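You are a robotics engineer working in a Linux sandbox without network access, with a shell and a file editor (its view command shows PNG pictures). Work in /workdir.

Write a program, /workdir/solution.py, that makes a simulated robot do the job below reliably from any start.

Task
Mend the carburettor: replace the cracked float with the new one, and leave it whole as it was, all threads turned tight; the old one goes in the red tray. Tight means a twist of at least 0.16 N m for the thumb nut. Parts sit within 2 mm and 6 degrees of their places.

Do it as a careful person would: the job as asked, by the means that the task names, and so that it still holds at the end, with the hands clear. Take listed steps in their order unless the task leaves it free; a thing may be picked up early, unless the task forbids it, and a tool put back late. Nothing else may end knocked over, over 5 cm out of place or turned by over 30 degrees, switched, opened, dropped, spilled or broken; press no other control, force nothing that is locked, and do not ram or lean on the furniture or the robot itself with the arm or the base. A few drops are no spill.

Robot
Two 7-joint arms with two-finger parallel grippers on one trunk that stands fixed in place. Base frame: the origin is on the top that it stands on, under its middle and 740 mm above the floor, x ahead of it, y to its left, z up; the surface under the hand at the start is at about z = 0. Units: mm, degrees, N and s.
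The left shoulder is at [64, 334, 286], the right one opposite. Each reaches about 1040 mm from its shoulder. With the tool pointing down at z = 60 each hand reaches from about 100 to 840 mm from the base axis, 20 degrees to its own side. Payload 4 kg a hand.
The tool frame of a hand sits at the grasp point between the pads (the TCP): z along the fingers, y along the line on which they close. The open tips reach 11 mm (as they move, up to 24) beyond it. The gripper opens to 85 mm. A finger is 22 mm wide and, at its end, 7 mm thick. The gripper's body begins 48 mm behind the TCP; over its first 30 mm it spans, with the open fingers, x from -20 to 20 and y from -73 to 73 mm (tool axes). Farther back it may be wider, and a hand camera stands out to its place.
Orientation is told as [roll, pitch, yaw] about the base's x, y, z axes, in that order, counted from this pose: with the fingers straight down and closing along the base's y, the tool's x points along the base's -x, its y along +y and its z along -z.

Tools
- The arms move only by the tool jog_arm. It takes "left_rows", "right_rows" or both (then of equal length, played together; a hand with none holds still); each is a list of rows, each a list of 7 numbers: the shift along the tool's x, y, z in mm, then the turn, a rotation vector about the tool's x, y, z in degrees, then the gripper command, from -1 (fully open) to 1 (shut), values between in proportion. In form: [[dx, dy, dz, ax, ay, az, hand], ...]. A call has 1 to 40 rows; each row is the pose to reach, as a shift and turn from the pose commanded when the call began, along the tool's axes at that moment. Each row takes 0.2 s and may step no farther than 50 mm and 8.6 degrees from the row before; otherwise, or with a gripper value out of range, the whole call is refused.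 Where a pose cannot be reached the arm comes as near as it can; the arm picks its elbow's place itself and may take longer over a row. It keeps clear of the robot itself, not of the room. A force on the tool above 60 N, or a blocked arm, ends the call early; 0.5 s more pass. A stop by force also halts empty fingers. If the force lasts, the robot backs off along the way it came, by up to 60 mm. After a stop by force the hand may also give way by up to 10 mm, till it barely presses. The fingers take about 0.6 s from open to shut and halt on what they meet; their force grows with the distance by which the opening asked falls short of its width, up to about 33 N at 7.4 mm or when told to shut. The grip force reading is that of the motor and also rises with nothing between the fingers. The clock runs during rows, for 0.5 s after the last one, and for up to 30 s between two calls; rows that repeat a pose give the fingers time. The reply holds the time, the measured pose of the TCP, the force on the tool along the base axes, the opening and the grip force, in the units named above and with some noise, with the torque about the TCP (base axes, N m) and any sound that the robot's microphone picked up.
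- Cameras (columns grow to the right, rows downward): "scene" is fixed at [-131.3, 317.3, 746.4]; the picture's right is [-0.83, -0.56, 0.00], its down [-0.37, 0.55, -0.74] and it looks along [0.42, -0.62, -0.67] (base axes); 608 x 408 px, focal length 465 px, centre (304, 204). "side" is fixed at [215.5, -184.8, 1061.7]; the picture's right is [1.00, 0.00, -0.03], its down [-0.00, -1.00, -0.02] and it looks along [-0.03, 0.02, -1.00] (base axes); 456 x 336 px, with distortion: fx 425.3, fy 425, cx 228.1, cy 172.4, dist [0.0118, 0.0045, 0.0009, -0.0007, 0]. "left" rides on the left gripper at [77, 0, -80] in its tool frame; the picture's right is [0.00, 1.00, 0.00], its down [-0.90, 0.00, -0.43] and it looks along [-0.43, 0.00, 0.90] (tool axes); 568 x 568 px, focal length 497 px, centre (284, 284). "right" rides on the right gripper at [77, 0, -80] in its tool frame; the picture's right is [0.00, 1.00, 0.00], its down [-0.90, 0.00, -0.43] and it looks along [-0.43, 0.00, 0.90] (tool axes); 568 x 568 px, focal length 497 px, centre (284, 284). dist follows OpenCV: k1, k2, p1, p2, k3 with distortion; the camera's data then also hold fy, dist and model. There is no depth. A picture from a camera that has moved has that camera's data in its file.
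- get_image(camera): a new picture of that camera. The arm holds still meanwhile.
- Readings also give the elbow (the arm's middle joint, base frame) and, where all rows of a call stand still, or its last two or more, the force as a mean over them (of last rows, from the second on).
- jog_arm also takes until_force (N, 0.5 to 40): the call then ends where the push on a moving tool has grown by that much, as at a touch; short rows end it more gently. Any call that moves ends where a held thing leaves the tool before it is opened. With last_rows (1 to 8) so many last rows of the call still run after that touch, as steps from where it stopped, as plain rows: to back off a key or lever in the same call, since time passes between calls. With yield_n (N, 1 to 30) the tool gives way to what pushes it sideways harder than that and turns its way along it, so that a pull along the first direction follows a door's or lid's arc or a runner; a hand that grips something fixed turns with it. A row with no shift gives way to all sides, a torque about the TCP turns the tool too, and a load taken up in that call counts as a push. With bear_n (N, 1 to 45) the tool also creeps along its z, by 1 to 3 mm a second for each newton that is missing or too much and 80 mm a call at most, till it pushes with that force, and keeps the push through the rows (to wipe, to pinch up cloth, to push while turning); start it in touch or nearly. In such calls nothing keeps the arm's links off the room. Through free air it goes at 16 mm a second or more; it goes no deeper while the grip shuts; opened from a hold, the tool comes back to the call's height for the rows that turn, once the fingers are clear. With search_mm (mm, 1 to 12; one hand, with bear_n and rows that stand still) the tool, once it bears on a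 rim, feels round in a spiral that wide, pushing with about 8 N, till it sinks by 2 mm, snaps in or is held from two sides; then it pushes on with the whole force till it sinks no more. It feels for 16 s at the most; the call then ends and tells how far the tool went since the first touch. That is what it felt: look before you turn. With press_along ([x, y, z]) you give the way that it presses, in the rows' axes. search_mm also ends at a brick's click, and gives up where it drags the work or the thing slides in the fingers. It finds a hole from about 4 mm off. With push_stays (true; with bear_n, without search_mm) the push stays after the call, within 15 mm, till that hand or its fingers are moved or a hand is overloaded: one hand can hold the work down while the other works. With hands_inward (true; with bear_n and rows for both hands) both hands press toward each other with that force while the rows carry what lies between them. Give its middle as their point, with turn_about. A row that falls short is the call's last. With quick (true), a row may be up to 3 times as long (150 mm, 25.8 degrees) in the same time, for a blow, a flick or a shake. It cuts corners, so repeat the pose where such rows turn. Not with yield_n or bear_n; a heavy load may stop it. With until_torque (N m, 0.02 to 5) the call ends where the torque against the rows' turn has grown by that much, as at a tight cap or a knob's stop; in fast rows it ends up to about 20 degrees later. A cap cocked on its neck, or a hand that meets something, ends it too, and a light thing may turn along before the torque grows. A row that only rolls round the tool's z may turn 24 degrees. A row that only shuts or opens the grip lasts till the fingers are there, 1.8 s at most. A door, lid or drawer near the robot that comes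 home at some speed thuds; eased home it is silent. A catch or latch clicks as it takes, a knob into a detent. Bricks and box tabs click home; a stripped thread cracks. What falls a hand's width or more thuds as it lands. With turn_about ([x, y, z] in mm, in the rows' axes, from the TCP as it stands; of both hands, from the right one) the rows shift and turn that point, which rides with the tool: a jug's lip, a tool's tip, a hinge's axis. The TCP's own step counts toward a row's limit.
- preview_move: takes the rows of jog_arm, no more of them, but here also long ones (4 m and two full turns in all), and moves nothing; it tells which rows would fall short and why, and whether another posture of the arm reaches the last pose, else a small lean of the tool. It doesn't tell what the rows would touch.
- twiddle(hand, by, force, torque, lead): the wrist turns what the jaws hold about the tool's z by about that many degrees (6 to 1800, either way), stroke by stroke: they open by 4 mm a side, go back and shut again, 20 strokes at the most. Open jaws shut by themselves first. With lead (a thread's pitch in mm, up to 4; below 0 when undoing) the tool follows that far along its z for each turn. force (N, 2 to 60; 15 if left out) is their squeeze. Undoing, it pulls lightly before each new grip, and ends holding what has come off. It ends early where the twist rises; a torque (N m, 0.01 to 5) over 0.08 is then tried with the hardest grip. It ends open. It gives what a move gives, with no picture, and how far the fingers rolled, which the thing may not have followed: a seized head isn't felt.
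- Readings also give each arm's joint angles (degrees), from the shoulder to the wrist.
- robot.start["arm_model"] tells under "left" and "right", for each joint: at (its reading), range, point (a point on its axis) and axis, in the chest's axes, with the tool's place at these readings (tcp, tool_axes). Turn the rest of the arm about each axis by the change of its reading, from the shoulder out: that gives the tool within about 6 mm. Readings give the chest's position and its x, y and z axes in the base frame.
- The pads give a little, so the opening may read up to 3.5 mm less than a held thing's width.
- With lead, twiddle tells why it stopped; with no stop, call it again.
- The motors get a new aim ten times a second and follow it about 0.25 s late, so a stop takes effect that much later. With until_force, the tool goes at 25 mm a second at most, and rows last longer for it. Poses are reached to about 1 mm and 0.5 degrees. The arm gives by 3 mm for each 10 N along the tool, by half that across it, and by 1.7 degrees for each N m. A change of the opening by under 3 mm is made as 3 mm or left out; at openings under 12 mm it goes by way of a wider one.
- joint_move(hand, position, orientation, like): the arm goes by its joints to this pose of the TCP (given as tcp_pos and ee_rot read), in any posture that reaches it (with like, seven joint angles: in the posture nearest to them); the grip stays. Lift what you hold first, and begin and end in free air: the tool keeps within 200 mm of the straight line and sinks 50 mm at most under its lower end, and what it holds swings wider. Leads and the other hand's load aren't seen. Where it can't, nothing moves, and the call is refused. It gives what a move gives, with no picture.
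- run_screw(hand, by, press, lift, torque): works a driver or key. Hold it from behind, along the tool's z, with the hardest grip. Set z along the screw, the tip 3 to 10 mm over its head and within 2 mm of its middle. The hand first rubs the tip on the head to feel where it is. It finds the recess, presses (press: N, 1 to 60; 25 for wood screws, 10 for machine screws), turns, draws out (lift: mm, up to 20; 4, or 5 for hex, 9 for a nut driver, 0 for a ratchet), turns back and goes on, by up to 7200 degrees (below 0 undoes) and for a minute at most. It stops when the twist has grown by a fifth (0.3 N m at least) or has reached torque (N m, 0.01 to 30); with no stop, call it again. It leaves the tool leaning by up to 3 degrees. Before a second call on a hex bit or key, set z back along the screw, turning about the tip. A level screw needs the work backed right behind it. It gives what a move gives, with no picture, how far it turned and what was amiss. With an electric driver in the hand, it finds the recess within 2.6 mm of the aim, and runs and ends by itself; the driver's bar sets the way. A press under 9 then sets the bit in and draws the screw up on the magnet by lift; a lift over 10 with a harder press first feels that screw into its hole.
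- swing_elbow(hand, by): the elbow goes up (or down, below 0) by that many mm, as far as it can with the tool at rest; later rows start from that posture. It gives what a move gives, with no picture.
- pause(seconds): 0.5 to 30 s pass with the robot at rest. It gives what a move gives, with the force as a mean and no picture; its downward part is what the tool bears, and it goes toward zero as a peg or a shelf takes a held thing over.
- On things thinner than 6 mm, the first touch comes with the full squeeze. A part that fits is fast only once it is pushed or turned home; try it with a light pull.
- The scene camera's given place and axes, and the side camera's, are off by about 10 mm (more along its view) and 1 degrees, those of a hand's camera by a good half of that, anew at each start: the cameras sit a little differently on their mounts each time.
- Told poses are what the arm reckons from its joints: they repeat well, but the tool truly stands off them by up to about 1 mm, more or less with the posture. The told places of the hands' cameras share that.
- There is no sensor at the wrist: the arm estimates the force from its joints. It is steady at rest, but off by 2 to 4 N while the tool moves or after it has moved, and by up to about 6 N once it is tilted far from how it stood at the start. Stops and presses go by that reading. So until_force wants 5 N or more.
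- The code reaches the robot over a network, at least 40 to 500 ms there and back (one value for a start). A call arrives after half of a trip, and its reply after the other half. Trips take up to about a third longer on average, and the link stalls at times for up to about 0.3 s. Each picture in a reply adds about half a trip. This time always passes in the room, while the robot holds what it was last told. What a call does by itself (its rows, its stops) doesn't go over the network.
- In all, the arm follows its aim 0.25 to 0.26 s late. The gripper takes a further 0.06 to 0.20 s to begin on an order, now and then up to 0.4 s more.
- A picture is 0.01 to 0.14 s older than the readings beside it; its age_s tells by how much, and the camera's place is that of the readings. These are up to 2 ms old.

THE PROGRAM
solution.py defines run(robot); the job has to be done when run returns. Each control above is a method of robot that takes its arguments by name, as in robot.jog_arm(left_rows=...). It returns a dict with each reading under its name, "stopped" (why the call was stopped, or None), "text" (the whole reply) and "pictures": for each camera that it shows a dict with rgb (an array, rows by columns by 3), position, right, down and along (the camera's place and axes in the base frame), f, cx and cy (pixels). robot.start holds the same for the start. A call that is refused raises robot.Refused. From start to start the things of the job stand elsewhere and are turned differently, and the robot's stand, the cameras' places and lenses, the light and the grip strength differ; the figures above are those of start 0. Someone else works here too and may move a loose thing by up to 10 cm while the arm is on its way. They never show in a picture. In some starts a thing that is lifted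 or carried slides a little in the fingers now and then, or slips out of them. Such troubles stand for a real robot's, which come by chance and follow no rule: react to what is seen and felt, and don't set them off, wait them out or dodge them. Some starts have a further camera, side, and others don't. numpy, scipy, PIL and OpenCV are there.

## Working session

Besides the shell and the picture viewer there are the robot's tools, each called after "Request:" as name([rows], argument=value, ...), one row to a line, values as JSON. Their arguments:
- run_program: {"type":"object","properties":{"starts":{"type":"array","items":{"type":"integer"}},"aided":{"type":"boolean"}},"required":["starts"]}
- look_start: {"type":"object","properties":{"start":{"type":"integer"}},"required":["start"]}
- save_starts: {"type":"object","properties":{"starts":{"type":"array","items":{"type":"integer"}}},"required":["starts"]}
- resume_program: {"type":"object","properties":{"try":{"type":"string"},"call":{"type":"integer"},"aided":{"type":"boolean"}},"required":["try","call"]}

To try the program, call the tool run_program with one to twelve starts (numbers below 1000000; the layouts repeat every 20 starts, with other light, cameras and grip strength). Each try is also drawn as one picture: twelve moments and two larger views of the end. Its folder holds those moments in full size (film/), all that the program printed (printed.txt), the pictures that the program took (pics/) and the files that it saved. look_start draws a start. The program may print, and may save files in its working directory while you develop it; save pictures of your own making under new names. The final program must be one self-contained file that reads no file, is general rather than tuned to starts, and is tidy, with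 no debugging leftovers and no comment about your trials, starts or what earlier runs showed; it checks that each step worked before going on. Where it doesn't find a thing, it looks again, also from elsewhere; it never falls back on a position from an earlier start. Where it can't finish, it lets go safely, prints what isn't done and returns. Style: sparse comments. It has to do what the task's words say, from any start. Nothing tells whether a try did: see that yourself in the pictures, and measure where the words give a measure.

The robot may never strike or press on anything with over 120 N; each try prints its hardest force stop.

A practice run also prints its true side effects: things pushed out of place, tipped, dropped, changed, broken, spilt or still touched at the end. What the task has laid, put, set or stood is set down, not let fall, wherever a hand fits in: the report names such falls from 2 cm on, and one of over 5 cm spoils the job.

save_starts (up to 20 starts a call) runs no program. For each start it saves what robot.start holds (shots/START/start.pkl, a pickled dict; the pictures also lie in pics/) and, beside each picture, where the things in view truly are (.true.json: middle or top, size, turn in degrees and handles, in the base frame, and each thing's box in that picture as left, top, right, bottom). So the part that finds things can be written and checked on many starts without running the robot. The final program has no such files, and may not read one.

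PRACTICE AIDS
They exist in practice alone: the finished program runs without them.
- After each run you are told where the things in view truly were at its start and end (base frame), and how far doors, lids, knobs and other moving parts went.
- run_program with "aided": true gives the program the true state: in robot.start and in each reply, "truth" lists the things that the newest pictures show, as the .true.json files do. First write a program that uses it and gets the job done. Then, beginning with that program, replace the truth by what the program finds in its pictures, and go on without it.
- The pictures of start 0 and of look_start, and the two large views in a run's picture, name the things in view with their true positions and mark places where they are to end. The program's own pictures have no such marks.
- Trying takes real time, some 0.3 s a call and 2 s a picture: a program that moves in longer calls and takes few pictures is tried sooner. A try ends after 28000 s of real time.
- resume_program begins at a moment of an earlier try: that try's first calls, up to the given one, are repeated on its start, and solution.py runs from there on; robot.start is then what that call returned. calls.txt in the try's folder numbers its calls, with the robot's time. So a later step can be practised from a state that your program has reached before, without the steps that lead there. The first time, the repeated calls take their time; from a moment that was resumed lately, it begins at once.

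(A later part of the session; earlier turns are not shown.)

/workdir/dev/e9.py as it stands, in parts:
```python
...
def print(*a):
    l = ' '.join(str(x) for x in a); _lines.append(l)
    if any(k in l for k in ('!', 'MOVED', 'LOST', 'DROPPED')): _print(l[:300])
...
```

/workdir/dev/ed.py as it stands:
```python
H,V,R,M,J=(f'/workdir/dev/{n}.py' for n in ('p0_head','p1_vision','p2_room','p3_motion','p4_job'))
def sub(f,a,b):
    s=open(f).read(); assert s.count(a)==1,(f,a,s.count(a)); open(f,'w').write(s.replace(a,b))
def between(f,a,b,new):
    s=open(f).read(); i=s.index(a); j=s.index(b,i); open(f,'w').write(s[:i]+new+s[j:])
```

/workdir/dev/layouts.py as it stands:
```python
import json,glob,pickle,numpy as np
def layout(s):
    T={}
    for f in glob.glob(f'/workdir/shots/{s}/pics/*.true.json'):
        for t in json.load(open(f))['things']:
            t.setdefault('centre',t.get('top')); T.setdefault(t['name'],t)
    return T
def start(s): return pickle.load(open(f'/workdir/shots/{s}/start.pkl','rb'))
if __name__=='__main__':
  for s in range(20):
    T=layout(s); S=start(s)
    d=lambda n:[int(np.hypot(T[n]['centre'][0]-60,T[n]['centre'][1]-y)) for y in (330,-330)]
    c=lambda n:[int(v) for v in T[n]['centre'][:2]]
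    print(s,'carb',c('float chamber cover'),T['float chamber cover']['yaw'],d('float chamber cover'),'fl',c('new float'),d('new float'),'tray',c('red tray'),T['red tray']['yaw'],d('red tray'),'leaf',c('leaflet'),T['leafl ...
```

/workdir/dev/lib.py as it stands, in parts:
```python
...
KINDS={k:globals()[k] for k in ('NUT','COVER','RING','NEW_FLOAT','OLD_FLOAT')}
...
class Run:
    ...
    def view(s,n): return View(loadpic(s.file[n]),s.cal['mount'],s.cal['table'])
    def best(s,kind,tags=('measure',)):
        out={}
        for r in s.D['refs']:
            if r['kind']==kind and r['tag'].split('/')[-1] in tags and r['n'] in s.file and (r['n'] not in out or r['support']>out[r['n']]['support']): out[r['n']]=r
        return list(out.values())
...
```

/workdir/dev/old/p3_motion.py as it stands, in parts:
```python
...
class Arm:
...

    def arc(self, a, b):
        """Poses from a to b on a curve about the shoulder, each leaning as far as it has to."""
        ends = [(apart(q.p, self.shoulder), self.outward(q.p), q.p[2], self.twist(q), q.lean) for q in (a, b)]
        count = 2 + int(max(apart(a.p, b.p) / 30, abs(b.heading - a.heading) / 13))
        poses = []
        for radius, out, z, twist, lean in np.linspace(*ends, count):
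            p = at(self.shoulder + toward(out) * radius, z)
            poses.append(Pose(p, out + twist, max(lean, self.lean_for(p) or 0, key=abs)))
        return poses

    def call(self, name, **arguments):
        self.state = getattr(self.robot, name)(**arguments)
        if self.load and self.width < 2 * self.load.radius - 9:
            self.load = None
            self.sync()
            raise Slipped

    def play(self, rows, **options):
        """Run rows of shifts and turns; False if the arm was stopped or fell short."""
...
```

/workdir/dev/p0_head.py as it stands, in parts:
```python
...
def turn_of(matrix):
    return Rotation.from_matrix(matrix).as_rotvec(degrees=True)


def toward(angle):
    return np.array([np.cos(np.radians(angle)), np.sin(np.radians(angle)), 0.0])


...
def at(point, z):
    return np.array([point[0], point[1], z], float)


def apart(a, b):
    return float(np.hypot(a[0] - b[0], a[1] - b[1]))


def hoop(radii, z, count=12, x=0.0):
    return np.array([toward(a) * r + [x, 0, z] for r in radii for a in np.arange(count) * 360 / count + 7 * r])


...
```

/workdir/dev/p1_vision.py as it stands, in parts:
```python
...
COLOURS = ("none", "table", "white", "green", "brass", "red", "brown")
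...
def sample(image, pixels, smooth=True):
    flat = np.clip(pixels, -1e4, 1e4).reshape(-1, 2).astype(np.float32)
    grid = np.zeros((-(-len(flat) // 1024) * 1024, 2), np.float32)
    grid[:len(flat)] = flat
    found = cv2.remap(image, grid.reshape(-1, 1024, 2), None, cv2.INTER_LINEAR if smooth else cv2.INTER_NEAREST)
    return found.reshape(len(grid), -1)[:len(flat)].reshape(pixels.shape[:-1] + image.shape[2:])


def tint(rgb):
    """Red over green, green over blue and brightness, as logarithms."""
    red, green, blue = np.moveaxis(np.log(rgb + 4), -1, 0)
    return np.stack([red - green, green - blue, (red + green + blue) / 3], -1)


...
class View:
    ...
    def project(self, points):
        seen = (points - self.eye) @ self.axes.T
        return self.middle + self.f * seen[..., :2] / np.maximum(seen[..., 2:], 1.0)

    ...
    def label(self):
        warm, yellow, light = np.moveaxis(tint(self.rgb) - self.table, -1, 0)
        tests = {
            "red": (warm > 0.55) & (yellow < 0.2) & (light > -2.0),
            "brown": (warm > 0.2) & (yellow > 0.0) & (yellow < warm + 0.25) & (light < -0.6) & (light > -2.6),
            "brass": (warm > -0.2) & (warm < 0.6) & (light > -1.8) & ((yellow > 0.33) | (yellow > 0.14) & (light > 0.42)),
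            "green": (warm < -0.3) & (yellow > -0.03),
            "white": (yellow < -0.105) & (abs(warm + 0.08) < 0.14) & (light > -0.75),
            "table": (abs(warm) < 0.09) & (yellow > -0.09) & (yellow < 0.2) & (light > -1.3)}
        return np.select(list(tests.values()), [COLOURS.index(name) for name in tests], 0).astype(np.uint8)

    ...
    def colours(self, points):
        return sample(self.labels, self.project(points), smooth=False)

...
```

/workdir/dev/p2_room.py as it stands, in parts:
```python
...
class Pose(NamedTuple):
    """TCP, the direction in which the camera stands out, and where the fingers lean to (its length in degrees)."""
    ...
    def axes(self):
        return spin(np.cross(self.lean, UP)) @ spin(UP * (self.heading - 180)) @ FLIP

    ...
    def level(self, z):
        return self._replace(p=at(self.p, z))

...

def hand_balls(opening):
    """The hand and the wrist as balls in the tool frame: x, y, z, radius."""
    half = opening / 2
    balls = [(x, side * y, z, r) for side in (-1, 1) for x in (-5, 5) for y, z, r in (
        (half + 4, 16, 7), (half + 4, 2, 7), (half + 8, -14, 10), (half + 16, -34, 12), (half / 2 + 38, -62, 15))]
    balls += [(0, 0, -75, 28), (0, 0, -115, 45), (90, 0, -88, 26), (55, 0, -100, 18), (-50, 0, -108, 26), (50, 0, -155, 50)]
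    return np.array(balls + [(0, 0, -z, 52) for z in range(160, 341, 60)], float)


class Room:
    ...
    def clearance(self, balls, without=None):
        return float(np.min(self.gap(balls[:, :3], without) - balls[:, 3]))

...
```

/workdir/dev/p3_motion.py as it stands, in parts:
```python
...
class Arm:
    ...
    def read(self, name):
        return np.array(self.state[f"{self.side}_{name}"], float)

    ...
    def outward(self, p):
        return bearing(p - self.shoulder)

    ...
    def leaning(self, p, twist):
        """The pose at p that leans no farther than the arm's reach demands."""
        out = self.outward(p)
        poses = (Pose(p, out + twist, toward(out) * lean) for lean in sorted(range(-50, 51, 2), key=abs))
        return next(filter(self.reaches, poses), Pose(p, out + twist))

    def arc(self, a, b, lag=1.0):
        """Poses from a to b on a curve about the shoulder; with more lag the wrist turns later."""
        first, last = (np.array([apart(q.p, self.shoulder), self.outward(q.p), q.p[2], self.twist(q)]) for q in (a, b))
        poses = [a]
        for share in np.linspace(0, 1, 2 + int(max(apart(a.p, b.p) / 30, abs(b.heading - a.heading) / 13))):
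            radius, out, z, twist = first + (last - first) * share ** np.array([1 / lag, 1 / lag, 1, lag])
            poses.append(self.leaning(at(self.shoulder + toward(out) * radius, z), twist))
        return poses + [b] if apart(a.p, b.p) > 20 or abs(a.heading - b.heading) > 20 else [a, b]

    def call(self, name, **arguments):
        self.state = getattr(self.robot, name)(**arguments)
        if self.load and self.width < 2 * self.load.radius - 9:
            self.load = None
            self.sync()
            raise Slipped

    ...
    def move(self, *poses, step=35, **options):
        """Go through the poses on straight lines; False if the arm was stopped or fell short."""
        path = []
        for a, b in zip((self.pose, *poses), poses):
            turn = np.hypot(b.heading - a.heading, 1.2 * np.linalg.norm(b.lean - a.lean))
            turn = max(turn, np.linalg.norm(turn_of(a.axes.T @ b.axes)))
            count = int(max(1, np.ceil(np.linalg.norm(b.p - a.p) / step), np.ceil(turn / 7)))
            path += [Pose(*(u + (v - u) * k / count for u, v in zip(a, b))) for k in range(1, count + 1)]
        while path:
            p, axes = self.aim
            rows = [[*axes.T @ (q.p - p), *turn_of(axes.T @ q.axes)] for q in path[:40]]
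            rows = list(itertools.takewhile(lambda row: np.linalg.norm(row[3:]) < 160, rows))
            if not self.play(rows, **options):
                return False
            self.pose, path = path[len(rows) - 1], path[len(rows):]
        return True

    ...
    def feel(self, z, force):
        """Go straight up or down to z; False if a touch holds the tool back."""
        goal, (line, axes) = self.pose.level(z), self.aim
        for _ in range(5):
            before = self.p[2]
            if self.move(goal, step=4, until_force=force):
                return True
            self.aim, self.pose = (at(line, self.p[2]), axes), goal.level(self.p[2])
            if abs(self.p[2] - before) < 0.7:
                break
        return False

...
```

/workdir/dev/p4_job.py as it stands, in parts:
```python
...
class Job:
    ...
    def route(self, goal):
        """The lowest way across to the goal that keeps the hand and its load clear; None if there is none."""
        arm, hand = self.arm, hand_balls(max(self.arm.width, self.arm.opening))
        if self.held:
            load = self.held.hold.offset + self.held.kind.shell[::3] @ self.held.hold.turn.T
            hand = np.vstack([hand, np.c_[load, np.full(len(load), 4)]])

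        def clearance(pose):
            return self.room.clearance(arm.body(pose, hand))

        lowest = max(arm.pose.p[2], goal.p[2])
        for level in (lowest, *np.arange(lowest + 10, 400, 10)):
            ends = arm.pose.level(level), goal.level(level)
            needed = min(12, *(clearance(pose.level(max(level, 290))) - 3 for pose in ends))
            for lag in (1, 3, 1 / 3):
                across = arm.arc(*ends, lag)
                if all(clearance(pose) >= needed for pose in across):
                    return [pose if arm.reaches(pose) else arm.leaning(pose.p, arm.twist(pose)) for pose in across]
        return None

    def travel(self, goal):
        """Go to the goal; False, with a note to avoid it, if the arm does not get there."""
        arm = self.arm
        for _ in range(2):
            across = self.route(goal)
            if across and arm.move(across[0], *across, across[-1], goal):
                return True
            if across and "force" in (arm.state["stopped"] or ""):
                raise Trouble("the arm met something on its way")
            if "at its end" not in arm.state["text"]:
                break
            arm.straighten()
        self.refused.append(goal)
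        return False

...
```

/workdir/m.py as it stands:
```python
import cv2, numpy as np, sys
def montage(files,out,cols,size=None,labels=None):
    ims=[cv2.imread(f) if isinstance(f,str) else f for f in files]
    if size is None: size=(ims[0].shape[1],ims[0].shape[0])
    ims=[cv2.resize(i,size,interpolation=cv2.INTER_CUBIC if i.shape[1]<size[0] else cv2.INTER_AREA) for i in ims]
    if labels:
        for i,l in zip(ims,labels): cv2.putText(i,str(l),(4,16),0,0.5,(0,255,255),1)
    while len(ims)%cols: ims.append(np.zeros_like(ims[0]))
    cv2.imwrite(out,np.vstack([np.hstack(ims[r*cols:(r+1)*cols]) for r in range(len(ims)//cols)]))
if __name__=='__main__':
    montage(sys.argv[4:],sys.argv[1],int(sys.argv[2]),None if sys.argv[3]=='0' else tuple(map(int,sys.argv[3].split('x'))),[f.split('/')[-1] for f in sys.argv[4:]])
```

```bash
cd /workdir && cat dev/lib.py dev/sim.py dev/t_leaf2.py; ls runs/022_start41 runs/022_start41/pics | head -30
```

```text
import sys; sys.path[:0]=['/workdir','/workdir/dev']
import pickle, glob, json, os
exec(''.join(open(f'/workdir/dev/{f}.py').read() for f in ('p0_head','p1_vision','p2_room','p3_motion','p4_job')))
from m import montage
np.set_printoptions(precision=2,suppress=True,linewidth=220)
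KINDS={k:globals()[k] for k in ('NUT','COVER','RING','NEW_FLOAT','OLD_FLOAT')}
def loadpic(png):
    d=json.load(open(png.replace('.png','.json'))); d['rgb']=cv2.imread(png)[...,::-1].copy(); return d
class Run:
        s.path=path; s.D=pickle.load(open(f'{path}/log.pkl','rb')); s.cal=s.D.get('cal')
        files=sorted((f for f in glob.glob(f'{path}/pics/*.png') if not os.path.basename(f).startswith('000')),key=lambda f:int(os.path.basename(f).split('_')[0]))
        ns=[e['n'] for e in s.D['log'] if e['call']=='get_image']; s.file=dict(zip(ns,files))
    def view(s,n): return View(loadpic(s.file[n]),s.cal['mount'],s.cal['table'])
    def best(s,kind,tags=('measure',)):
        out={}
        for r in s.D['refs']:
            if r['kind']==kind and r['tag'].split('/')[-1] in tags and r['n'] in s.file and (r['n'] not in out or r['support']>out[r['n']]['support']): out[r['n']]=r
        return list(out.values())
def overlay(v,kind,top,axes,half=None,size=420):
    pts,_=kind.outline(top,axes,v.eye); px=v.project(top+pts@axes.T); c=(px.max(0)+px.min(0))/2; half=half or np.ptp(px,axis=0).max()/2*1.3
    k=size/2/half; M=np.array([[k,0,size/2-k*c[0]],[0,k,size/2-k*c[1]]])
    im=cv2.warpAffine(np.clip(v.rgb[...,::-1],0,255).astype(np.uint8),M,(size,size),flags=cv2.INTER_CUBIC)
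    for p in px: cv2.circle(im,tuple(np.round((M@[*p,1])*8).astype(int)),7,(255,0,255),-1,cv2.LINE_AA,3)
    return im
exec(open('/workdir/dev/lib.py').read())
from layouts import layout, start
class Fake:
    Refused=RuntimeError
    def __init__(s,n): s.start=start(n%20)
def job_from(path):
    n=int(path.split('start')[-1]); R=Run(path); c=R.cal; J=Job(Fake(n)); J.arm=[a for a in J.arms if a.side==c['side']][0]
    J.room.leaflet=Match(*c['leaflet']); J.room.bare=c['bare']; J.room.edges=ConvexHull(np.vstack([J.room.bare,J.room.stand])[:,:2]).equations
    carb=Match(*c['carb']); J.room.map=lambda v:None
    T=layout(n%20)
    import builtins
    g=globals(); keep=g['match'],g['sharpen']
    g['match']=lambda *a,**k:[Match(np.zeros(3),0,0)]; g['sharpen']=lambda *a,**k:Match(np.zeros(3),0,0)
    J.chart(carb,[]); g['match'],g['sharpen']=keep
    J.room.tray=Match(at(T['red tray']['centre'],0),T['red tray']['yaw'],1); J.new.top=at(T['new float']['centre'],18)
    idle=[a for a in J.arms if a is not J.arm][0]; rest=at(idle.shoulder+toward(np.sign(idle.shoulder[1])*5)*270,430)
    idle.state={**idle.state,idle.side+'_tcp_pos':rest,idle.side+'_elbow':at(idle.shoulder-[45,0,0],704),idle.side+'_ee_rot':[0,0,45*np.sign(rest[1])]}; idle.sync()
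    J.room.idle_arm=np.vstack([np.insert(idle.links(), 3, 50, 1), idle.body(idle.pose, hand_balls(85))])
    return J
def draw(J,marks=(),name='x.png'):
    im=np.full((1000,1000,3),255,np.uint8); P=lambda p:(int(500-p[1]*.7),int(800-p[0]*.7))
    for p in J.room.bare: cv2.circle(im,P(p),2,(150,200,220),-1)
    G=np.array([400.,0,0])+lattice(700,5)
    for p in G[J.room.gap(G)<0]: cv2.circle(im,P(p),1,(90,90,90),-1)
    for p in G[abs(J.room.inside(G))<3]: cv2.circle(im,P(p),1,(0,0,255),-1)
    for p,c in marks: cv2.circle(im,P(p),3,c,-1)
    cv2.imwrite(name,im)
exec(open('/workdir/dev/sim.py').read())
def survey_views(path):
    R=Run(path); n=int(path.split('start')[-1]); L=R.D['log']; c=R.cal; F=Fake(n); F.start={**F.start,**R.D['start']}; F.start['pictures']=start(n%20)['pictures']
    def scene(pic,state):
        v=View(pic); v.eye=v.eye+c['shift']
        for side in ('left','right'):
            a=Arm(F,side); a.state=state; v.blank(a.links(),50)
        return v
    first=scene(loadpic(f'{path}/pics/000_scene.png'),R.D['start']); hand=[]; scenes=[]; state=R.D['start']
    for e in L:
        if e['call']!='get_image': state=e['out']; continue
        if e['tag'].startswith('/bring'): break
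        pic=loadpic(R.file[e['n']])
        if e['kw']['camera']=='scene': scenes.append(scene(pic,state))
        elif e['kw']['camera']==c['side']: hand.append(View(pic,c['mount']))
    return R,first,hand,scenes
def true_leaf(path):
    T=layout(int(path.split('start')[-1])%20)['leaflet']; f=T['yaw']-90; return Match(at(T['centre'],0)+toward(f)*96.5,f,1)
if __name__=='__main__' and len(sys.argv)>1:
    rows=[]
    for path in sys.argv[1:]:
        R,first,hand,scenes=survey_views(path); ims=[]
        for v in [first,scenes[0],*hand[:3]]:
            im=np.clip(v.rgb[...,::-1],0,255).astype(np.uint8).copy(); im[v.labels==2]=(im[v.labels==2]*.5+(127,60,0)); 
            for m,col in ((true_leaf(path),(0,255,0)),(Match(*R.cal['leaflet']),(0,0,255))):
                P=m.place+on_leaflet([(-1,0),(1,0),(1,1),(-1,1)])@spin(UP*m.yaw).T
                P=np.vstack([np.linspace(a,b,30) for a,b in zip(P,np.roll(P,1,0))]); P=P[(P-v.eye)@v.axes[2]>30]
                for q in v.project(P): cv2.circle(im,tuple(np.clip(q,-999,2000).astype(int)),3,col,-1)
            ims.append(cv2.resize(im,(int(im.shape[1]*250/im.shape[0]),250)))
        row=np.hstack(ims); rows.append(cv2.resize(row,(1500,250)))
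    cv2.imwrite('/tmp/x.png',np.vstack(rows))
runs/022_start41:
calls.txt
film
film.png
log.pkl
notes.txt
pics
printed.txt
solution.py

runs/022_start41/pics:
000_left.json
000_left.png
000_right.json
000_right.png
000_scene.json
000_scene.png
000_side.json
000_side.png
008_right.json
008_right.png
012_right.json
012_right.png
016_right.json
016_right.png
017_scene.json
017_scene.png
021_right.json
021_right.png
025_right.json
```

```bash
cd /workdir && for d in runs/01[3-9]_* runs/02[0-2]_*; do if [ -f $d/notes.txt ]; then grep -H -i "left the\|slip" $d/notes.txt | grep '!' | cut -c1-230; fi; done | head -60
```

```text
runs/014_start14/notes.txt: 337  568.0     ! jog_arm stopped in row 6 (left hand): the held thing left the tool; the commanded pose is now the measured one
runs/015_start0/notes.txt: 382  546.0     ! jog_arm stopped in row 4 (right hand): the held thing left the tool; the commanded pose is now the measured one
runs/015_start10/notes.txt: 223  376.6     ! jog_arm heard: thud | stopped in row 9 (right hand): the held thing left the tool; the commanded pose is now the measured one
runs/015_start10/notes.txt: 520  797.0     ! jog_arm stopped in row 4 (right hand): the held thing left the tool; the commanded pose is now the measured one
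runs/015_start10/notes.txt: 554  848.3     ! jog_arm heard: thud | stopped in row 18 (right hand): the held thing left the tool; the commanded pose is now the measured one
runs/020_start15/notes.txt: 106  210.2     ! jog_arm heard: thud | stopped in row 18 (right hand): the held thing left the tool; the commanded pose is now the measured one
runs/020_start15/notes.txt: 189  371.2     ! jog_arm heard: thud | stopped in row 4 (right hand): the held thing left the tool; the commanded pose is now the measured one
runs/021_start15/notes.txt: 349  589.4     ! jog_arm heard: thud | stopped in row 16 (right hand): the held thing left the tool; the commanded pose is now the measured one
runs/021_start2/notes.txt: 285  596.7     ! jog_arm stopped in row 5 (right hand): the held thing left the tool; the commanded pose is now the measured one
runs/022_start43/notes.txt: 103  223.5     ! jog_arm heard: thud | stopped in row 5 (right hand): the held thing left the tool; the commanded pose is now the measured one
runs/022_start6/notes.txt: 591 1158.6       ! jog_arm heard: thud | stopped in row 20 (right hand): the held thing left the tool; the commanded pose is now the measured one
```

```bash
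cd /workdir && for s in 41 57; do echo == $s; grep -n "INJECT\|find\|recognise\|Trouble" runs/022_start$s/notes.txt | cut -c1-200 | head -40; done
```

```text
== 41
137: 242  561.3     INJECT drop cracked float [394.7, -461.7, 177.4]
140: 244  571.9   > find cracked float [ 394.7 -461.8  177.4]
143: 250  580.6     . recognise [ 448.7 -488.8    0. ] F[ 440.2 -507.    21.8] t90 s0.41
146: 257  590.4     . recognise [ 448. -492.    0.] F[ 443.2 -508.5   24.4] t90 s0.43
149: 263  604.5     . recognise [225.  13.   0.] F[220.9   6.5  18. ] t0 s0.98
150: 263  604.5   < find cracked float [ 394.7 -461.8  177.4] -> None top [220.9   6.5  18. ] tilt 0 line None true [396.0, -464.0, 13.0] yaw 173.0 tilt 0
187: 298  669.8   x lay_in_tray cracked float Trouble('the float could not be lowered into the tray')
188: 298  669.8 x bring cracked float f Trouble('the float could not be lowered into the tray')
== 57
46: 104  205.8     INJECT drop first nut [341.3, -47.3, 182.4]
49: 106  212.2   > find first nut [341.4 -47.5 182.1]
52: 112  219.9     . recognise [336.9 -47.5   0. ] F[335.7 -49.6  14. ] t0 s0.99
53: 112  219.9   < find first nut [341.4 -47.5 182.1] -> None top [335.7 -49.6  14. ] tilt 0 line None true [337.0, -49.0, 7.0] yaw -11.0 tilt 0
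141: 251  464.6     INJECT drop cracked float [270.3, -112.1, 176.4]
144: 253  469.3   > find cracked float [ 270.3 -112.   176.3]
147: 259  477.8     . recognise [261.3  29.    0. ] F[252.7  31.1  18. ] t0 s0.99
148: 259  477.8   < find cracked float [ 270.3 -112.   176.3] -> None top [252.7  31.1  18. ] tilt 0 line None 
172: 289  522.2     > find new float [253.3  34.1  18. ]
175: 295  531.4       . recognise [400.3 -97.9   0. ] F[ 405.6 -105.9   21.8] t90 s0.25
177: 298  535.2       . recognise [328.3 -42.4   0. ] F[341.5 -40.9  21.8] t90 s0.40
179: 301  540.3       . recognise [115.3   4.1   0. ] F[96.5 10.  21.8] t90 s0.24
181: 304  545.1       . recognise [ 217.3 -154.9    0. ] F[ 202.3 -154.9   21.8] t90 s0.40
184: 311  553.4       . recognise [ 239. -246.    0.] F[ 245.  -249.3   22.8] t0 s0.94
185: 311  553.4     < find new float [253.3  34.1  18. ] -> None top [ 245.  -249.3   22.8] tilt 0 line None true [246.0, -249.0, 13.0] yaw 31.0 tilt 0
209: 342  605.0     INJECT drop new float [277.1, -42.1, 179.4]
212: 344  611.4   > find new float [277.1 -42.1 179.3]
215: 350  618.6     . recognise [278.1  77.9   0. ] F[274.5  78.2  18. ] t0 s0.98
216: 350  618.6   < find new float [277.1 -42.1 179.3] -> None top [274.5  78.2  18. ] tilt 0 line None true [275.0, 79.0, 9.0] yaw -61.0 tilt 0
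890:1493 1814.2     INJECT drop new float [270.3, -86.9, 179.9]
893:1495 1821.2   > find new float [270.4 -86.8 179.7]
896:1501 1828.4     . recognise [266.1 -61.5  84. ] F[269.7 -56.8 105.8] t90 s0.45
898:1504 1832.7     . recognise [ 393.4 -101.8    0. ] F[395.4 -90.4  21.8] t90 s0.30
900:1507 1836.3     . recognise [336.4 -47.8   0. ] F[332.2 -54.9  21.8] t90 s0.39
903:1514 1843.9     . recognise [ 397. -101.    0.] F[399.4 -88.5  21.8] t90 s0.34
905:1517 1848.2     . recognise [352.  52.   0.] F[346.   66.2  21.8] t90 s0.53
907:1520 1852.0     . recognise [325. -56.   0.] F[306.3 -58.5  21.8] t90 s0.45
910:1526 1863.2     . recognise [225.  -91.5   0. ] F[237.  -96.3  21.8] t90 s0.44
912:1529 1870.2     . recognise [281.1 -67.5  84. ] F[294.7 -83.9 105.8] t90 s0.54
915:1535 1879.2     . recognise [ 386. -242.    0.] F[ 376.8 -246.9   21.8] t90 s0.14
918:1541 1890.5     . recognise [ 303.5 -126.     0. ] F[ 299.7 -123.    18. ] t0 s0.49
924:1545 1902.0     . recognise [  55.4 -100.2    0. ] F[  54.6 -107.1   21.8] t90 s0.04
931:1551 1914.6     . recognise [263.1 -67.5  84. ] F[266.3 -66.7 105.8] t90 s0.45
935:1554 1920.8     . recognise [ 212. -105.    0.] F[ 230.6 -113.6   21.8] t90 s0.44
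939:1557 1925.7     . recognise [ 170. -138.    0.] F[ 173.7 -128.9   21.8] t90 s0.17
946:1563 1941.3     . recognise [177.5 -52.5   0. ] F[193.1 -40.5  21.8] t90 s0.13
950:1566 1946.3     . recognise [341. -51.   0.] F[332.8 -51.4  28.1] t90 s0.34
957:1572 1955.9     . recognise [251. -48.   0.] F[242.6 -52.   21.8] t90 s0.46
961:1575 1961.1     . recognise [110.  51.   0.] F[108.1  62.5  21.8] t90 s0.26
968:1581 1973.6     . recognise [ 152. -408.    0.] F[ 135.7 -392.1   21.8] t90 s0.18
```

```bash
cd /workdir && cat > /tmp/show.py <<'EOF'
exec(open('/workdir/dev/lib.py').read())
PAL=np.array([(0,0,0),(90,130,160),(255,255,255),(0,200,0),(0,220,255),(0,0,255),(200,0,200)],np.uint8)
def both(v,size=380):
    im=np.clip(v.rgb[...,::-1],0,255).astype(np.uint8); return np.vstack([cv2.resize(im,(size,size)),cv2.resize(PAL[v.labels],(size,size),interpolation=cv2.INTER_NEAREST)])
if __name__=='__main__':
    ims=[]
    for a in sys.argv[1:]:
        p,n=a.split(':'); R=Run('runs/'+p); n=min((k for k in R.file if k>=int(n))); print(a,n); ims.append(both(R.view(n)))
    cv2.imwrite('/tmp/x.png',np.hstack(ims))
EOF
python /tmp/show.py 022_start41:245 022_start57:254 022_start57:1496 022_start57:1501; sed -n 137,150p runs/022_start41/notes.txt | cut -c1-200
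```

```text
022_start41:245 247
022_start57:254 256
022_start57:1496 1498
022_start57:1501 1501
 242  561.3     INJECT drop cracked float [394.7, -461.7, 177.4]
 243  570.1     x travel P[ 394. -462.   85.] h-7 l0 p0 Slipped()
 243  570.1   x lay_in_tray cracked float Slipped()
 244  571.9   > find cracked float [ 394.7 -461.8  177.4]
 245  574.9     . travel P[ 455.5 -484.9  218.4] h-22 l0 p0 -> True at [ 454.9 -484.8  218.4] err [-0.6  0.1 -0. ] tw -0 w 57.7 F [-2.1 -0.4  2. ] g 0.1 J [-15  21   9  98  -4  61   4]
 248  579.5     . travel P[ 465.2 -494.8  128.2] h-22 l0 p0 -> True at [ 465.  -495.1  127.8] err [-0.2 -0.3 -0.4] tw -0 w 57.7 F [-2.3 -1.5  1.1] g 0.1 J [-16  30   8 104  -6  47   6]
 250  580.6     . recognise [ 448.7 -488.8    0. ] F[ 440.2 -507.    21.8] t90 s0.41
 252  584.8     . travel P[ 453.4 -509.3  218.4] h-25 l0 p0 -> True at [ 453.2 -509.3  218.5] err [-0.2  0.   0.1] tw -0 w 57.7 F [-1.8 -2.1  2.2] g 0.1 J [-17  22  10  97  -4  62   4]
 255  589.2     . travel P[ 464.5 -498.1  128.2] h-23 l0 p0 -> True at [ 464.4 -498.   128.1] err [-0.1  0.1 -0.1] tw -0 w 57.7 F [-1.7 -1.2  2.4] g 0.1 J [-17  30   8 104  -6  47   6]
 257  590.4     . recognise [ 448. -492.    0.] F[ 443.2 -508.5   24.4] t90 s0.43
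 258  598.3     . travel P[238.4  59.4 218.4] h65 l0 p0 -> True at [237.6  59.1 216.6] err [-0.8 -0.3 -1.8] tw -0 w 57.7 F [-1.5 -0.4  1. ] g 0.0 J [ 48  23 -24  97  11  62 -10]
 261  603.3     . travel P[232.   29.1 128.2] h64 l0 p0 -> True at [231.4  28.7 126.1] err [-0.6 -0.4 -2.1] tw -0 w 57.7 F [-2.  -1.9  1.2] g 0.1 J [ 49  28 -22 110  14  45 -14]
 263  604.5     . recognise [225.  13.   0.] F[220.9   6.5  18. ] t0 s0.98
 263  604.5   < find cracked float [ 394.7 -461.8  177.4] -> None top [220.9   6.5  18. ] tilt 0 line None true [396.0, -464.0, 13.0] yaw 173.0 tilt 0
```

View /tmp/x.png

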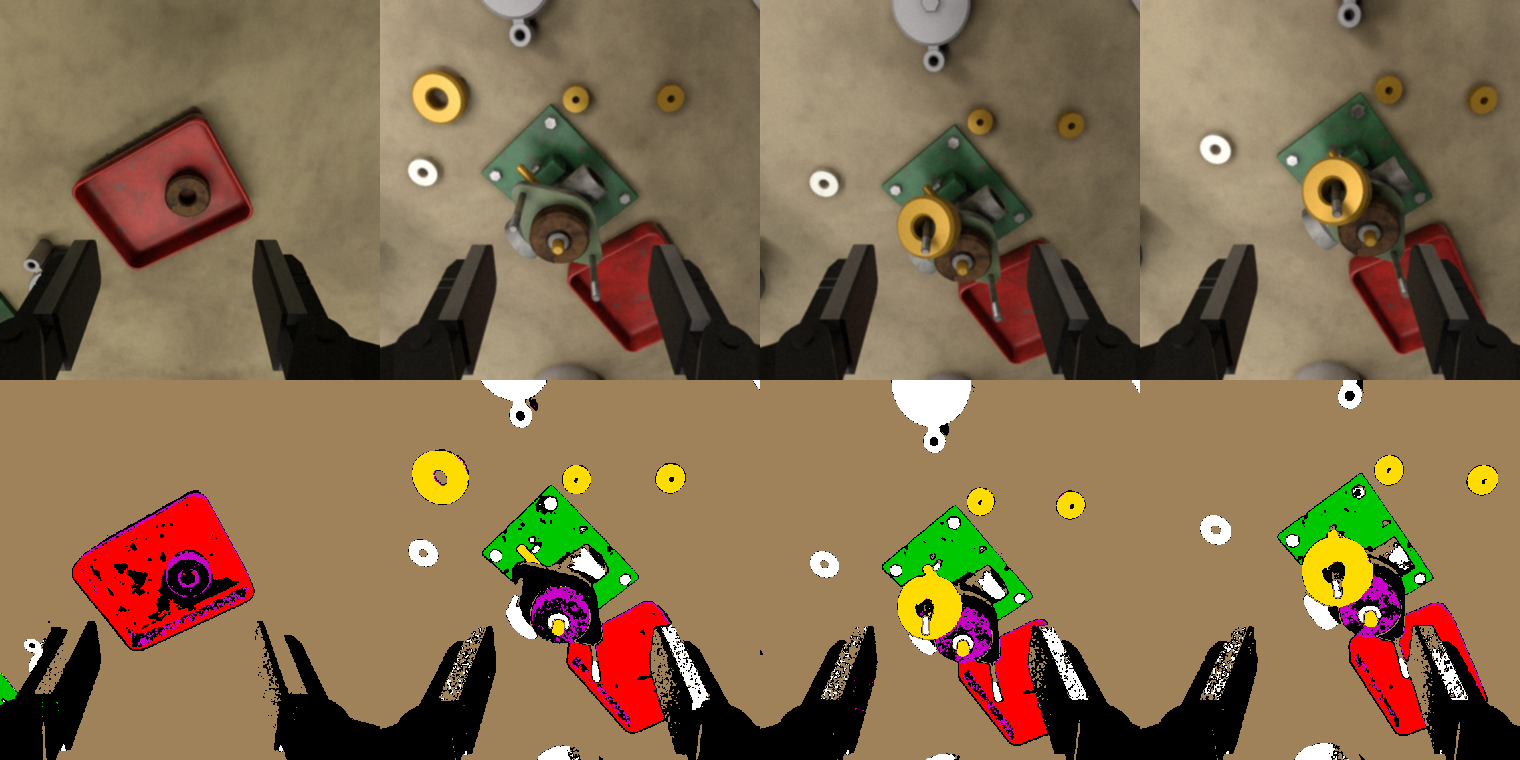

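```bash
cd /workdir && cat > dev/t_col2.py <<'EOF'
exec(open('/workdir/dev/lib.py').read())
out={}
for path in sorted(glob.glob('runs/02[0-2]_*')):
    try: R=Run(path)
    except Exception as e: continue
    if not R.cal: continue
    for kn,kind in KINDS.items():
        rs=[r for r in R.best(kn) if r['support']>.6]
        if kn=='NUT': rs=rs[:6]
        for r in rs:
            v=R.view(r['n']); P=r['top']+hoop(np.linspace(*kind.face,4),0,24)@r['axes'].T; px=v.project(P)
            t=tint(sample(v.rgb,px))-v.table; lab=v.colours(P)
            out.setdefault(kn,[]).append((path[5:],r['n'],r['top'][2],np.percentile(t,[10,50,90],axis=0),np.mean(lab==COLOURS.index(kind.colour)),v.table))
pickle.dump(out,open('/tmp/col.pkl','wb'))
for kn in out:
    print(kn,len(out[kn]),'fill pct',np.percentile([o[4] for o in out[kn]],[0,2,10,50]))
    M=np.array([o[3][1] for o in out[kn]]); print(np.percentile(M,[0,2,10,50,90,98,100],axis=0).T)
for o in out['OLD_FLOAT'][::3]: print(o[0],o[1],round(o[2]),o[3].T.ravel(),round(o[4],2),o[5])
EOF
python dev/t_col2.py
```

```text
NUT 149 fill pct [0.71 1.   1.   1.  ]
[[ 0.12  0.13  0.14  0.21  0.24  0.26  0.26]
 [ 0.54  0.58  0.68  0.93  0.98  1.03  1.04]
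 [-1.52 -1.12 -1.04 -0.75 -0.15  0.04  0.2 ]]
COVER 135 fill pct [0.4  0.53 0.79 1.  ]
[[-0.1  -0.1  -0.09 -0.08 -0.07 -0.07 -0.07]
 [-0.23 -0.23 -0.22 -0.2  -0.19 -0.18 -0.17]
 [-0.84 -0.69 -0.55 -0.26 -0.01  0.13  0.28]]
RING 142 fill pct [0.27 0.56 0.97 1.  ]
[[-0.08 -0.07 -0.06 -0.06 -0.05 -0.05 -0.04]
 [-0.2  -0.18 -0.17 -0.16 -0.14 -0.11 -0.06]
 [-0.62 -0.42 -0.1   0.18  0.37  0.44  0.56]]
NEW_FLOAT 106 fill pct [0.85 0.89 1.   1.  ]
[[ 0.08  0.12  0.13  0.16  0.24  0.26  0.26]
 [ 0.45  0.53  0.61  0.76  0.99  1.02  1.03]
 [-1.44 -1.31 -1.09 -0.42 -0.04  0.11  0.43]]
OLD_FLOAT 85 fill pct [0.   0.   0.19 0.75]
[[ 0.13  0.13  0.19  0.23  0.25  0.26  0.27]
 [ 0.09  0.1   0.11  0.19  0.25  0.73  0.9 ]
 [-1.83 -1.77 -1.67 -1.22 -0.71 -0.04  0.09]]
020_start10 237 102 [ 0.19  0.23  0.27  0.09  0.19  0.3  -1.7  -1.36 -1.16] 0.78 [0.14 0.34 4.59]
020_start15 242 102 [ 0.2   0.24  0.26  0.1   0.2   0.31 -1.49 -1.3  -1.08] 0.84 [0.1  0.28 4.73]
020_start17 232 102 [ 0.18  0.23  0.26  0.09  0.2   0.28 -1.86 -1.46 -1.14] 0.78 [0.12 0.23 4.95]
020_start18 239 102 [ 0.2   0.24  0.27  0.12  0.21  0.28 -1.67 -1.35 -1.15] 0.88 [0.15 0.29 4.73]
020_start19 230 102 [ 0.17  0.22  0.24  0.09  0.17  0.23 -1.2  -1.01 -0.86] 0.75 [0.12 0.33 4.85]
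020_start5 232 102 [ 0.17  0.22  0.26  0.08  0.22  0.35 -1.94 -1.35 -1.11] 0.76 [0.07 0.29 4.62]
020_start8 231 102 [ 0.19  0.24  0.26  0.11  0.2   0.25 -1.55 -1.15 -0.93] 0.89 [0.15 0.29 4.78]
021_start11 249 102 [ 0.2   0.24  0.26  0.15  0.24  0.3  -1.47 -1.26 -1.05] 0.86 [0.1  0.27 5.05]
021_start12 232 102 [ 0.17  0.22  0.24  0.07  0.19  0.26 -1.88 -1.58 -1.3 ] 0.71 [0.06 0.24 4.79]
021_start13 251 102 [ 0.18  0.22  0.25  0.13  0.21  0.28 -1.35 -1.12 -0.93] 0.7 [0.12 0.27 4.92]
021_start14 240 102 [ 0.2   0.26  0.3   0.12  0.22  0.31 -1.67 -1.4  -1.18] 0.93 [0.15 0.28 4.76]
021_start15 236 102 [ 0.18  0.24  0.27  0.12  0.21  0.3  -1.58 -1.38 -1.17] 0.8 [0.1  0.28 4.79]
021_start16 238 102 [ 0.2   0.24  0.26  0.11  0.22  0.29 -1.71 -1.35 -1.07] 0.91 [0.15 0.34 4.57]
021_start2 239 102 [ 0.18  0.23  0.25  0.09  0.18  0.26 -1.56 -1.35 -1.12] 0.79 [0.07 0.25 4.84]
021_start6 237 102 [ 0.18  0.22  0.25  0.05  0.15  0.2  -1.41 -1.18 -0.98] 0.78 [0.12 0.27 4.75]
021_start7 236 102 [ 0.2   0.25  0.27  0.14  0.24  0.3  -1.56 -1.2  -0.95] 0.88 [0.12 0.35 4.94]
021_start9 246 102 [ 0.16  0.2   0.22  0.05  0.13  0.19 -1.37 -1.13 -0.98] 0.42 [0.06 0.26 4.91]
022_start40 233 102 [ 0.18  0.23  0.25  0.08  0.17  0.23 -1.22 -1.04 -0.85] 0.77 [0.1  0.26 4.88]
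022_start41 235 102 [ 0.17  0.23  0.26  0.09  0.18  0.25 -1.65 -1.41 -1.2 ] 0.78 [0.1  0.27 4.83]
022_start41 270 18 [ 0.12  0.13  0.16  0.48  0.55  0.67 -0.33  0.03  0.2 ] 0.0 [0.1  0.27 4.83]
022_start43 242 102 [ 0.14  0.24  0.29  0.    0.19  0.35 -2.61 -1.76 -1.39] 0.65 [0.15 0.34 4.71]
022_start43 286 22 [ 0.18  0.21  0.23  0.06  0.13  0.19 -0.87 -0.68 -0.57] 0.57 [0.15 0.34 4.71]
022_start44 273 22 [ 0.21  0.25  0.26  0.12  0.21  0.27 -1.42 -1.2  -1.08] 0.92 [0.11 0.34 4.9 ]
022_start49 274 18 [ 0.19  0.23  0.26  0.1   0.19  0.25 -1.45 -1.19 -0.98] 0.86 [0.14 0.3  4.87]
022_start49 294 18 [ 0.24  0.26  0.29  0.19  0.27  0.33 -1.64 -1.45 -1.1 ] 0.97 [0.14 0.3  4.87]
022_start51 281 102 [ 0.18  0.24  0.26  0.14  0.24  0.33 -1.85 -1.54 -1.15] 0.78 [0.11 0.23 5.01]
022_start57 247 102 [ 0.19  0.26  0.29  0.13  0.24  0.36 -1.77 -1.49 -1.12] 0.81 [0.11 0.22 4.89]
022_start57 286 22 [ 0.12  0.13  0.17  0.62  0.69  0.84 -0.45 -0.12  0.  ] 0.0 [0.11 0.22 4.89]
022_start6 258 22 [ 0.16  0.2   0.22  0.03  0.11  0.16 -1.1  -0.93 -0.6 ] 0.39 [0.12 0.27 4.75]
```

```bash
cd /workdir && cat > /tmp/e.py <<'EOF'
exec(open('/workdir/dev/ed.py').read())
between(M,'    def arc(self','    def call(self','''    def arc(self, a, b):
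        """Poses from a to b on a curve about the shoulder."""
        first, last = (np.array([apart(q.p, self.shoulder), self.outward(q.p), q.p[2], self.twist(q)]) for q in (a, b))
        if apart(a.p, b.p) < 20 and abs(a.heading - b.heading) < 20:
            return [a, b]
        count = 2 + int(max(apart(a.p, b.p) / 30, abs(b.heading - a.heading) / 13))
        between = [self.leaning(at(self.shoulder + toward(out) * radius, z), twist)
                   for radius, out, z, twist in np.linspace(first, last, count)]
        return [a, *between, b]

    def ways(self, a, b):
        """Arcs from a to b with the wrist turning on the way, at the end or at the start."""
        yield self.arc(a, b)
        for place, wrist in ((b, a), (a, b)):
            corner = self.leaning(place.p, self.twist(wrist))
            yield self.arc(a, corner) + self.arc(corner, b)[1:]

''')
between(M,'        path = []\n','        while path:','''        path = in_steps((self.pose, *poses), step)
''')
sub(R,'''def hand_balls(''','''def in_steps(poses, step):
    """The way through the poses, cut into steps that the arm can follow."""
    path = []
    for a, b in zip(poses, poses[1:]):
        turn = np.hypot(b.heading - a.heading, 1.2 * np.linalg.norm(b.lean - a.lean))
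        turn = max(turn, np.linalg.norm(turn_of(a.axes.T @ b.axes)))
        count = int(max(1, np.ceil(np.linalg.norm(b.p - a.p) / step), np.ceil(turn / 7)))
        path += [Pose(*(u + (v - u) * k / count for u, v in zip(a, b))) for k in range(1, count + 1)]
    return path


def hand_balls(''')
sub(M,'''            if self.move(goal, step=4, until_force=force):
                return True
''','''            if self.move(goal, step=4, until_force=force):
                if abs(self.p[2] - z) < 3.2:
                    return True
                self.move(goal.level(self.p[2]))
                break
''')
sub(J,'''            for lag in (1, 3, 1 / 3):
                across = arm.arc(*ends, lag)
                if all(clearance(pose) >= needed for pose in across):
''','''            for across in arm.ways(*ends):
                if all(clearance(pose) >= needed for pose in across) and all(
                        clearance(pose) >= needed for pose in in_steps(across, 16)):
''')
sub(J,'if across and "force" in (arm.state["stopped"] or ""):','if across and arm.state["stopped"]:')
sub(V,'''"brown": (warm > 0.2) & (yellow > 0.0) & (yellow < warm + 0.25) & (light < -0.6) & (light > -2.6),''','''"brown": (warm > 0.12) & (warm < 0.4) & (yellow > 0.02) & (yellow < 0.4) & (light < -0.5) & (light > -2.6),''')
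EOF
python /tmp/e.py; grep -h "feel.*-> True" runs/02[0-2]_*/notes.txt | python -c "
import sys,re,numpy as np
E=[]
for l in sys.stdin:
    m=re.search(r'feel (\S+) (\S+) -> True.*err \[([^\]]*)\]',l); E.append((float(m[2]),float(m[3].split()[2])))
E=np.array(E)
for f in sorted(set(E[:,0])): print(f,np.sum(E[:,0]==f),np.percentile(E[E[:,0]==f,1],[0,1,10,50,90,99,100]))
"; grep -h "out of reach" runs/02[0-2]_*/notes.txt | cut -c1-250 | head -5;  grep -h "stopped in" runs/02[0-2]_*/notes.txt | sed 's/.*stopped in row [0-9]*//' | cut -c1-70 | sed 's/[0-9.]\+/N/g' | sort | uniq -c
```

```text
6.0 9 [1.5   1.516 1.66  2.6   5.44  5.584 5.6  ]
7.0 53 [-5.7   -5.544 -0.3    0.     0.3    2.468  4.6  ]
8.0 209 [-6.    -1.392 -0.7   -0.1    0.4    0.792  1.2  ]
10.0 376 [-2.3  -1.45 -0.7  -0.1   1.9   3.1   8.9 ]
18.0 248 [-7.3   -3.073 -0.3    0.1    0.53   1.     1.5  ]
  25   47.3     ! jog_arm right hand out of reach, approached as far as the arm can: row 4 (row 4: joint 1 at its end (1 is at the shoulder); short by 13.0 mm and 3.0 degrees)
  26   48.8     ! jog_arm right hand out of reach, approached as far as the arm can: row 4 (row 4: joint 1 at its end (1 is at the shoulder); short by 16.0 mm and 4.0 degrees)
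 267  549.3       ! jog_arm right hand out of reach, approached as far as the arm can: row 21 (row 21: the arm would meet the other arm; short by 30.0 mm and 0.0 degrees)
 269  552.4       ! jog_arm right hand out of reach, approached as far as the arm can: row 3 (row 3: the arm would meet the other arm; short by 0.0 mm and 8.0 degrees)
 271  554.7   ! jog_arm right hand out of reach, approached as far as the arm can: row 1 (row 1: the arm would meet the other arm; short by 23.0 mm and 0.0 degrees)
      2  (right hand): the arm was blocked (hand on something outside); the co
      1  (right hand): the arm was blocked; the commanded pose is now the meas
      1  (right hand): the force on the tool passed its limit at N N (the rea
      6  (right hand): the held thing left the tool; the commanded pose is now
```

```bash
cd /workdir && grep "feel.*-> True" runs/02[0-2]_*/notes.txt | python -c "
import sys,re,numpy as np
for l in sys.stdin:
    m=re.search(r'feel (\S+) (\S+) -> True.*err \[([^\]]*)\]',l); e=float(m[3].split()[2])
    if e<-1.5 or e>2.9 and float(m[2])>6: print(' '.join(l.split())[5:170])
"; grep -h "feel.* 7 -> " runs/02[0-2]_*/notes.txt | python -c "
import sys,re,numpy as np
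E=[]
for l in sys.stdin:
    m=re.search(r'feel (\S+) (\S+) -> (\w+) at \[([^\]]*)\].*F \[([^\]]*)\]',l); E.append((m[3]=='True',float(m[4].split()[2])-float(m[1]),float(m[5].split()[2])))
E=np.array(E)
for b in (0,1): print(b,np.sum(E[:,0]==b),np.percentile(E[E[:,0]==b,1:],[0,1,10,50,90,99,100],axis=0).T)
"
```

```text
020_start17/notes.txt: 294 511.8 . feel 127.3 10 -> True at [ 270.2 -100.9 130.4] err [0. 0.4 3.1] tw 42 w 26.8 F [-1.5 -2.2 9.8] g 37.1 E [ 166. -264. 688.]
020_start18/notes.txt: 328 569.6 . feel 118.6 10 -> True at [ 370.9 -149.7 122.1] err [0.4 0.5 3.5] tw 60 w 55.6 F [-0.3 -1.3 7.3] g 37.5 E [ 189. -234. 674.]
020_start19/notes.txt: 341 629.4 . feel 157.5 7 -> True at [588.1 20.5 152.1] err [ 0.5 -0. -5.4] tw -105 w 22.9 F [ 4.3 0.5 -6.8] g 41.3 E [ 316. -113. 540.]
020_start19/notes.txt: 342 630.3 . feel 159.3 18 -> True at [588.1 20.6 152.1] err [ 0.5 0.1 -7.2] tw -105 w 22.9 F [ 5. 1. -9.6] g 41.5 E [ 316. -113. 540.]
021_start14/notes.txt: 296 561.4 . feel 107.7 10 -> True at [500. 29.5 111. ] err [-0.5 -0.2 3.3] tw 34 w 43.9 F [1.1 0.2 5.7] g 41.0 J [ 28 42 -11 84 9 55 -41]
022_start41/notes.txt: 31 76.9 . feel 146.5 10 -> True at [ 318.6 -113. 144.4] err [-0.8 -0.8 -2.1] tw 105 w 31.9 F [-1.7 -0.3 1.4] g 0.1 J [ 8 23 -41 119 22 45 82]
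022_start41/notes.txt: 268 616.9 . feel 26.0 10 -> True at [219.7 6.1 24.3] err [-1. -0.4 -1.7] tw -75 w 57.7 F [-1.6 -0.3 2.2] g 0.0 J [ 64 37 -1 121 1 23 -76]
022_start43/notes.txt: 361 679.9 . feel 119.8 10 -> True at [269.4 -99.8 122.9] err [-0. 0.4 3.1] tw 42 w 55.6 F [-2.8 1.5 8.9] g 38.6 J [-104 -22 -139 126 -22 40 70
022_start44/notes.txt: 326 606.8 . feel 38.0 10 -> True at [ 560.2 -151.1 36.4] err [ 0.1 -0.1 -1.6] tw 0 w 85.1 F [-0.1 0.7 -0.7] g 0.1 J [16 48 -5 88 5 45 -3]
022_start44/notes.txt: 403 732.7 . feel 157.3 7 -> True at [586.7 21.1 151.6] err [-1.2 1.4 -5.7] tw -105 w 22.8 F [-2.3 1.6 -5.8] g 40.5 J [ 40 52 17 55 -15 75 -97]
022_start44/notes.txt: 404 733.6 . feel 159.0 18 -> True at [586.7 21.1 151.7] err [-1.2 1.4 -7.3] tw -105 w 22.8 F [-1.5 2.1 -8.5] g 39.7 J [ 40 52 17 55 -15 75 -97
022_start44/notes.txt: 410 744.2 . feel 159.0 8 -> True at [588.1 19.8 153. ] err [ 0. 0.5 -6. ] tw 105 w 22.8 F [ -2.8 1.4 -14. ] g 40.1 J [ 23 55 -27 53 22 77 93]
022_start44/notes.txt: 415 750.1 . feel 144.5 10 -> True at [588.1 19.8 153.4] err [0. 0.5 8.9] tw 105 w 22.8 F [ 3.2 8.3 -19. ] g 39.7 J [ 23 55 -27 53 22 77 94]
022_start44/notes.txt: 418 756.8 . feel 149.2 7 -> True at [586.9 21.5 153.8] err [-1.2 2.2 4.6] tw -105 w 22.8 F [ 5.3 8.8 -19.4] g 40.2 J [ 40 52 17 53 -14 76 -97]
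022_start44/notes.txt: 419 758.1 . feel 159.0 18 -> True at [587. 21.6 154. ] err [-1.1 2.3 -5. ] tw -105 w 22.8 F [ 9.2 11.3 -21.1] g 40.1 J [ 40 53 17 52 -14 78 -9
022_start44/notes.txt: 425 768.6 . feel 164.9 8 -> True at [589.5 18.9 159.1] err [-1.1 0.5 -5.8] tw 105 w 22.8 F [ 7.1 9.2 -20. ] g 40.0 J [ 24 55 -26 50 21 80 95]
022_start44/notes.txt: 516 956.2 . feel 26.5 10 -> True at [424.1 78.9 24.2] err [-1. 4.3 -2.3] tw -15 w 31.5 F [0.1 0.1 1. ] g 0.1 J [ 46 50 -5 85 6 44 -20]
0 165 [[-7.8   -7.6   -7.3   -6.8   -5.3   -5.1   -5.   ]
 [-2.2   -2.    -1.3    0.2    1.36   2.996  4.1  ]]
1 53 [[ -5.7    -5.544  -0.3     0.      0.3     2.468   4.6  ]
 [-19.4   -12.848  -2.46   -1.1     0.58    1.868   2.7  ]]
```

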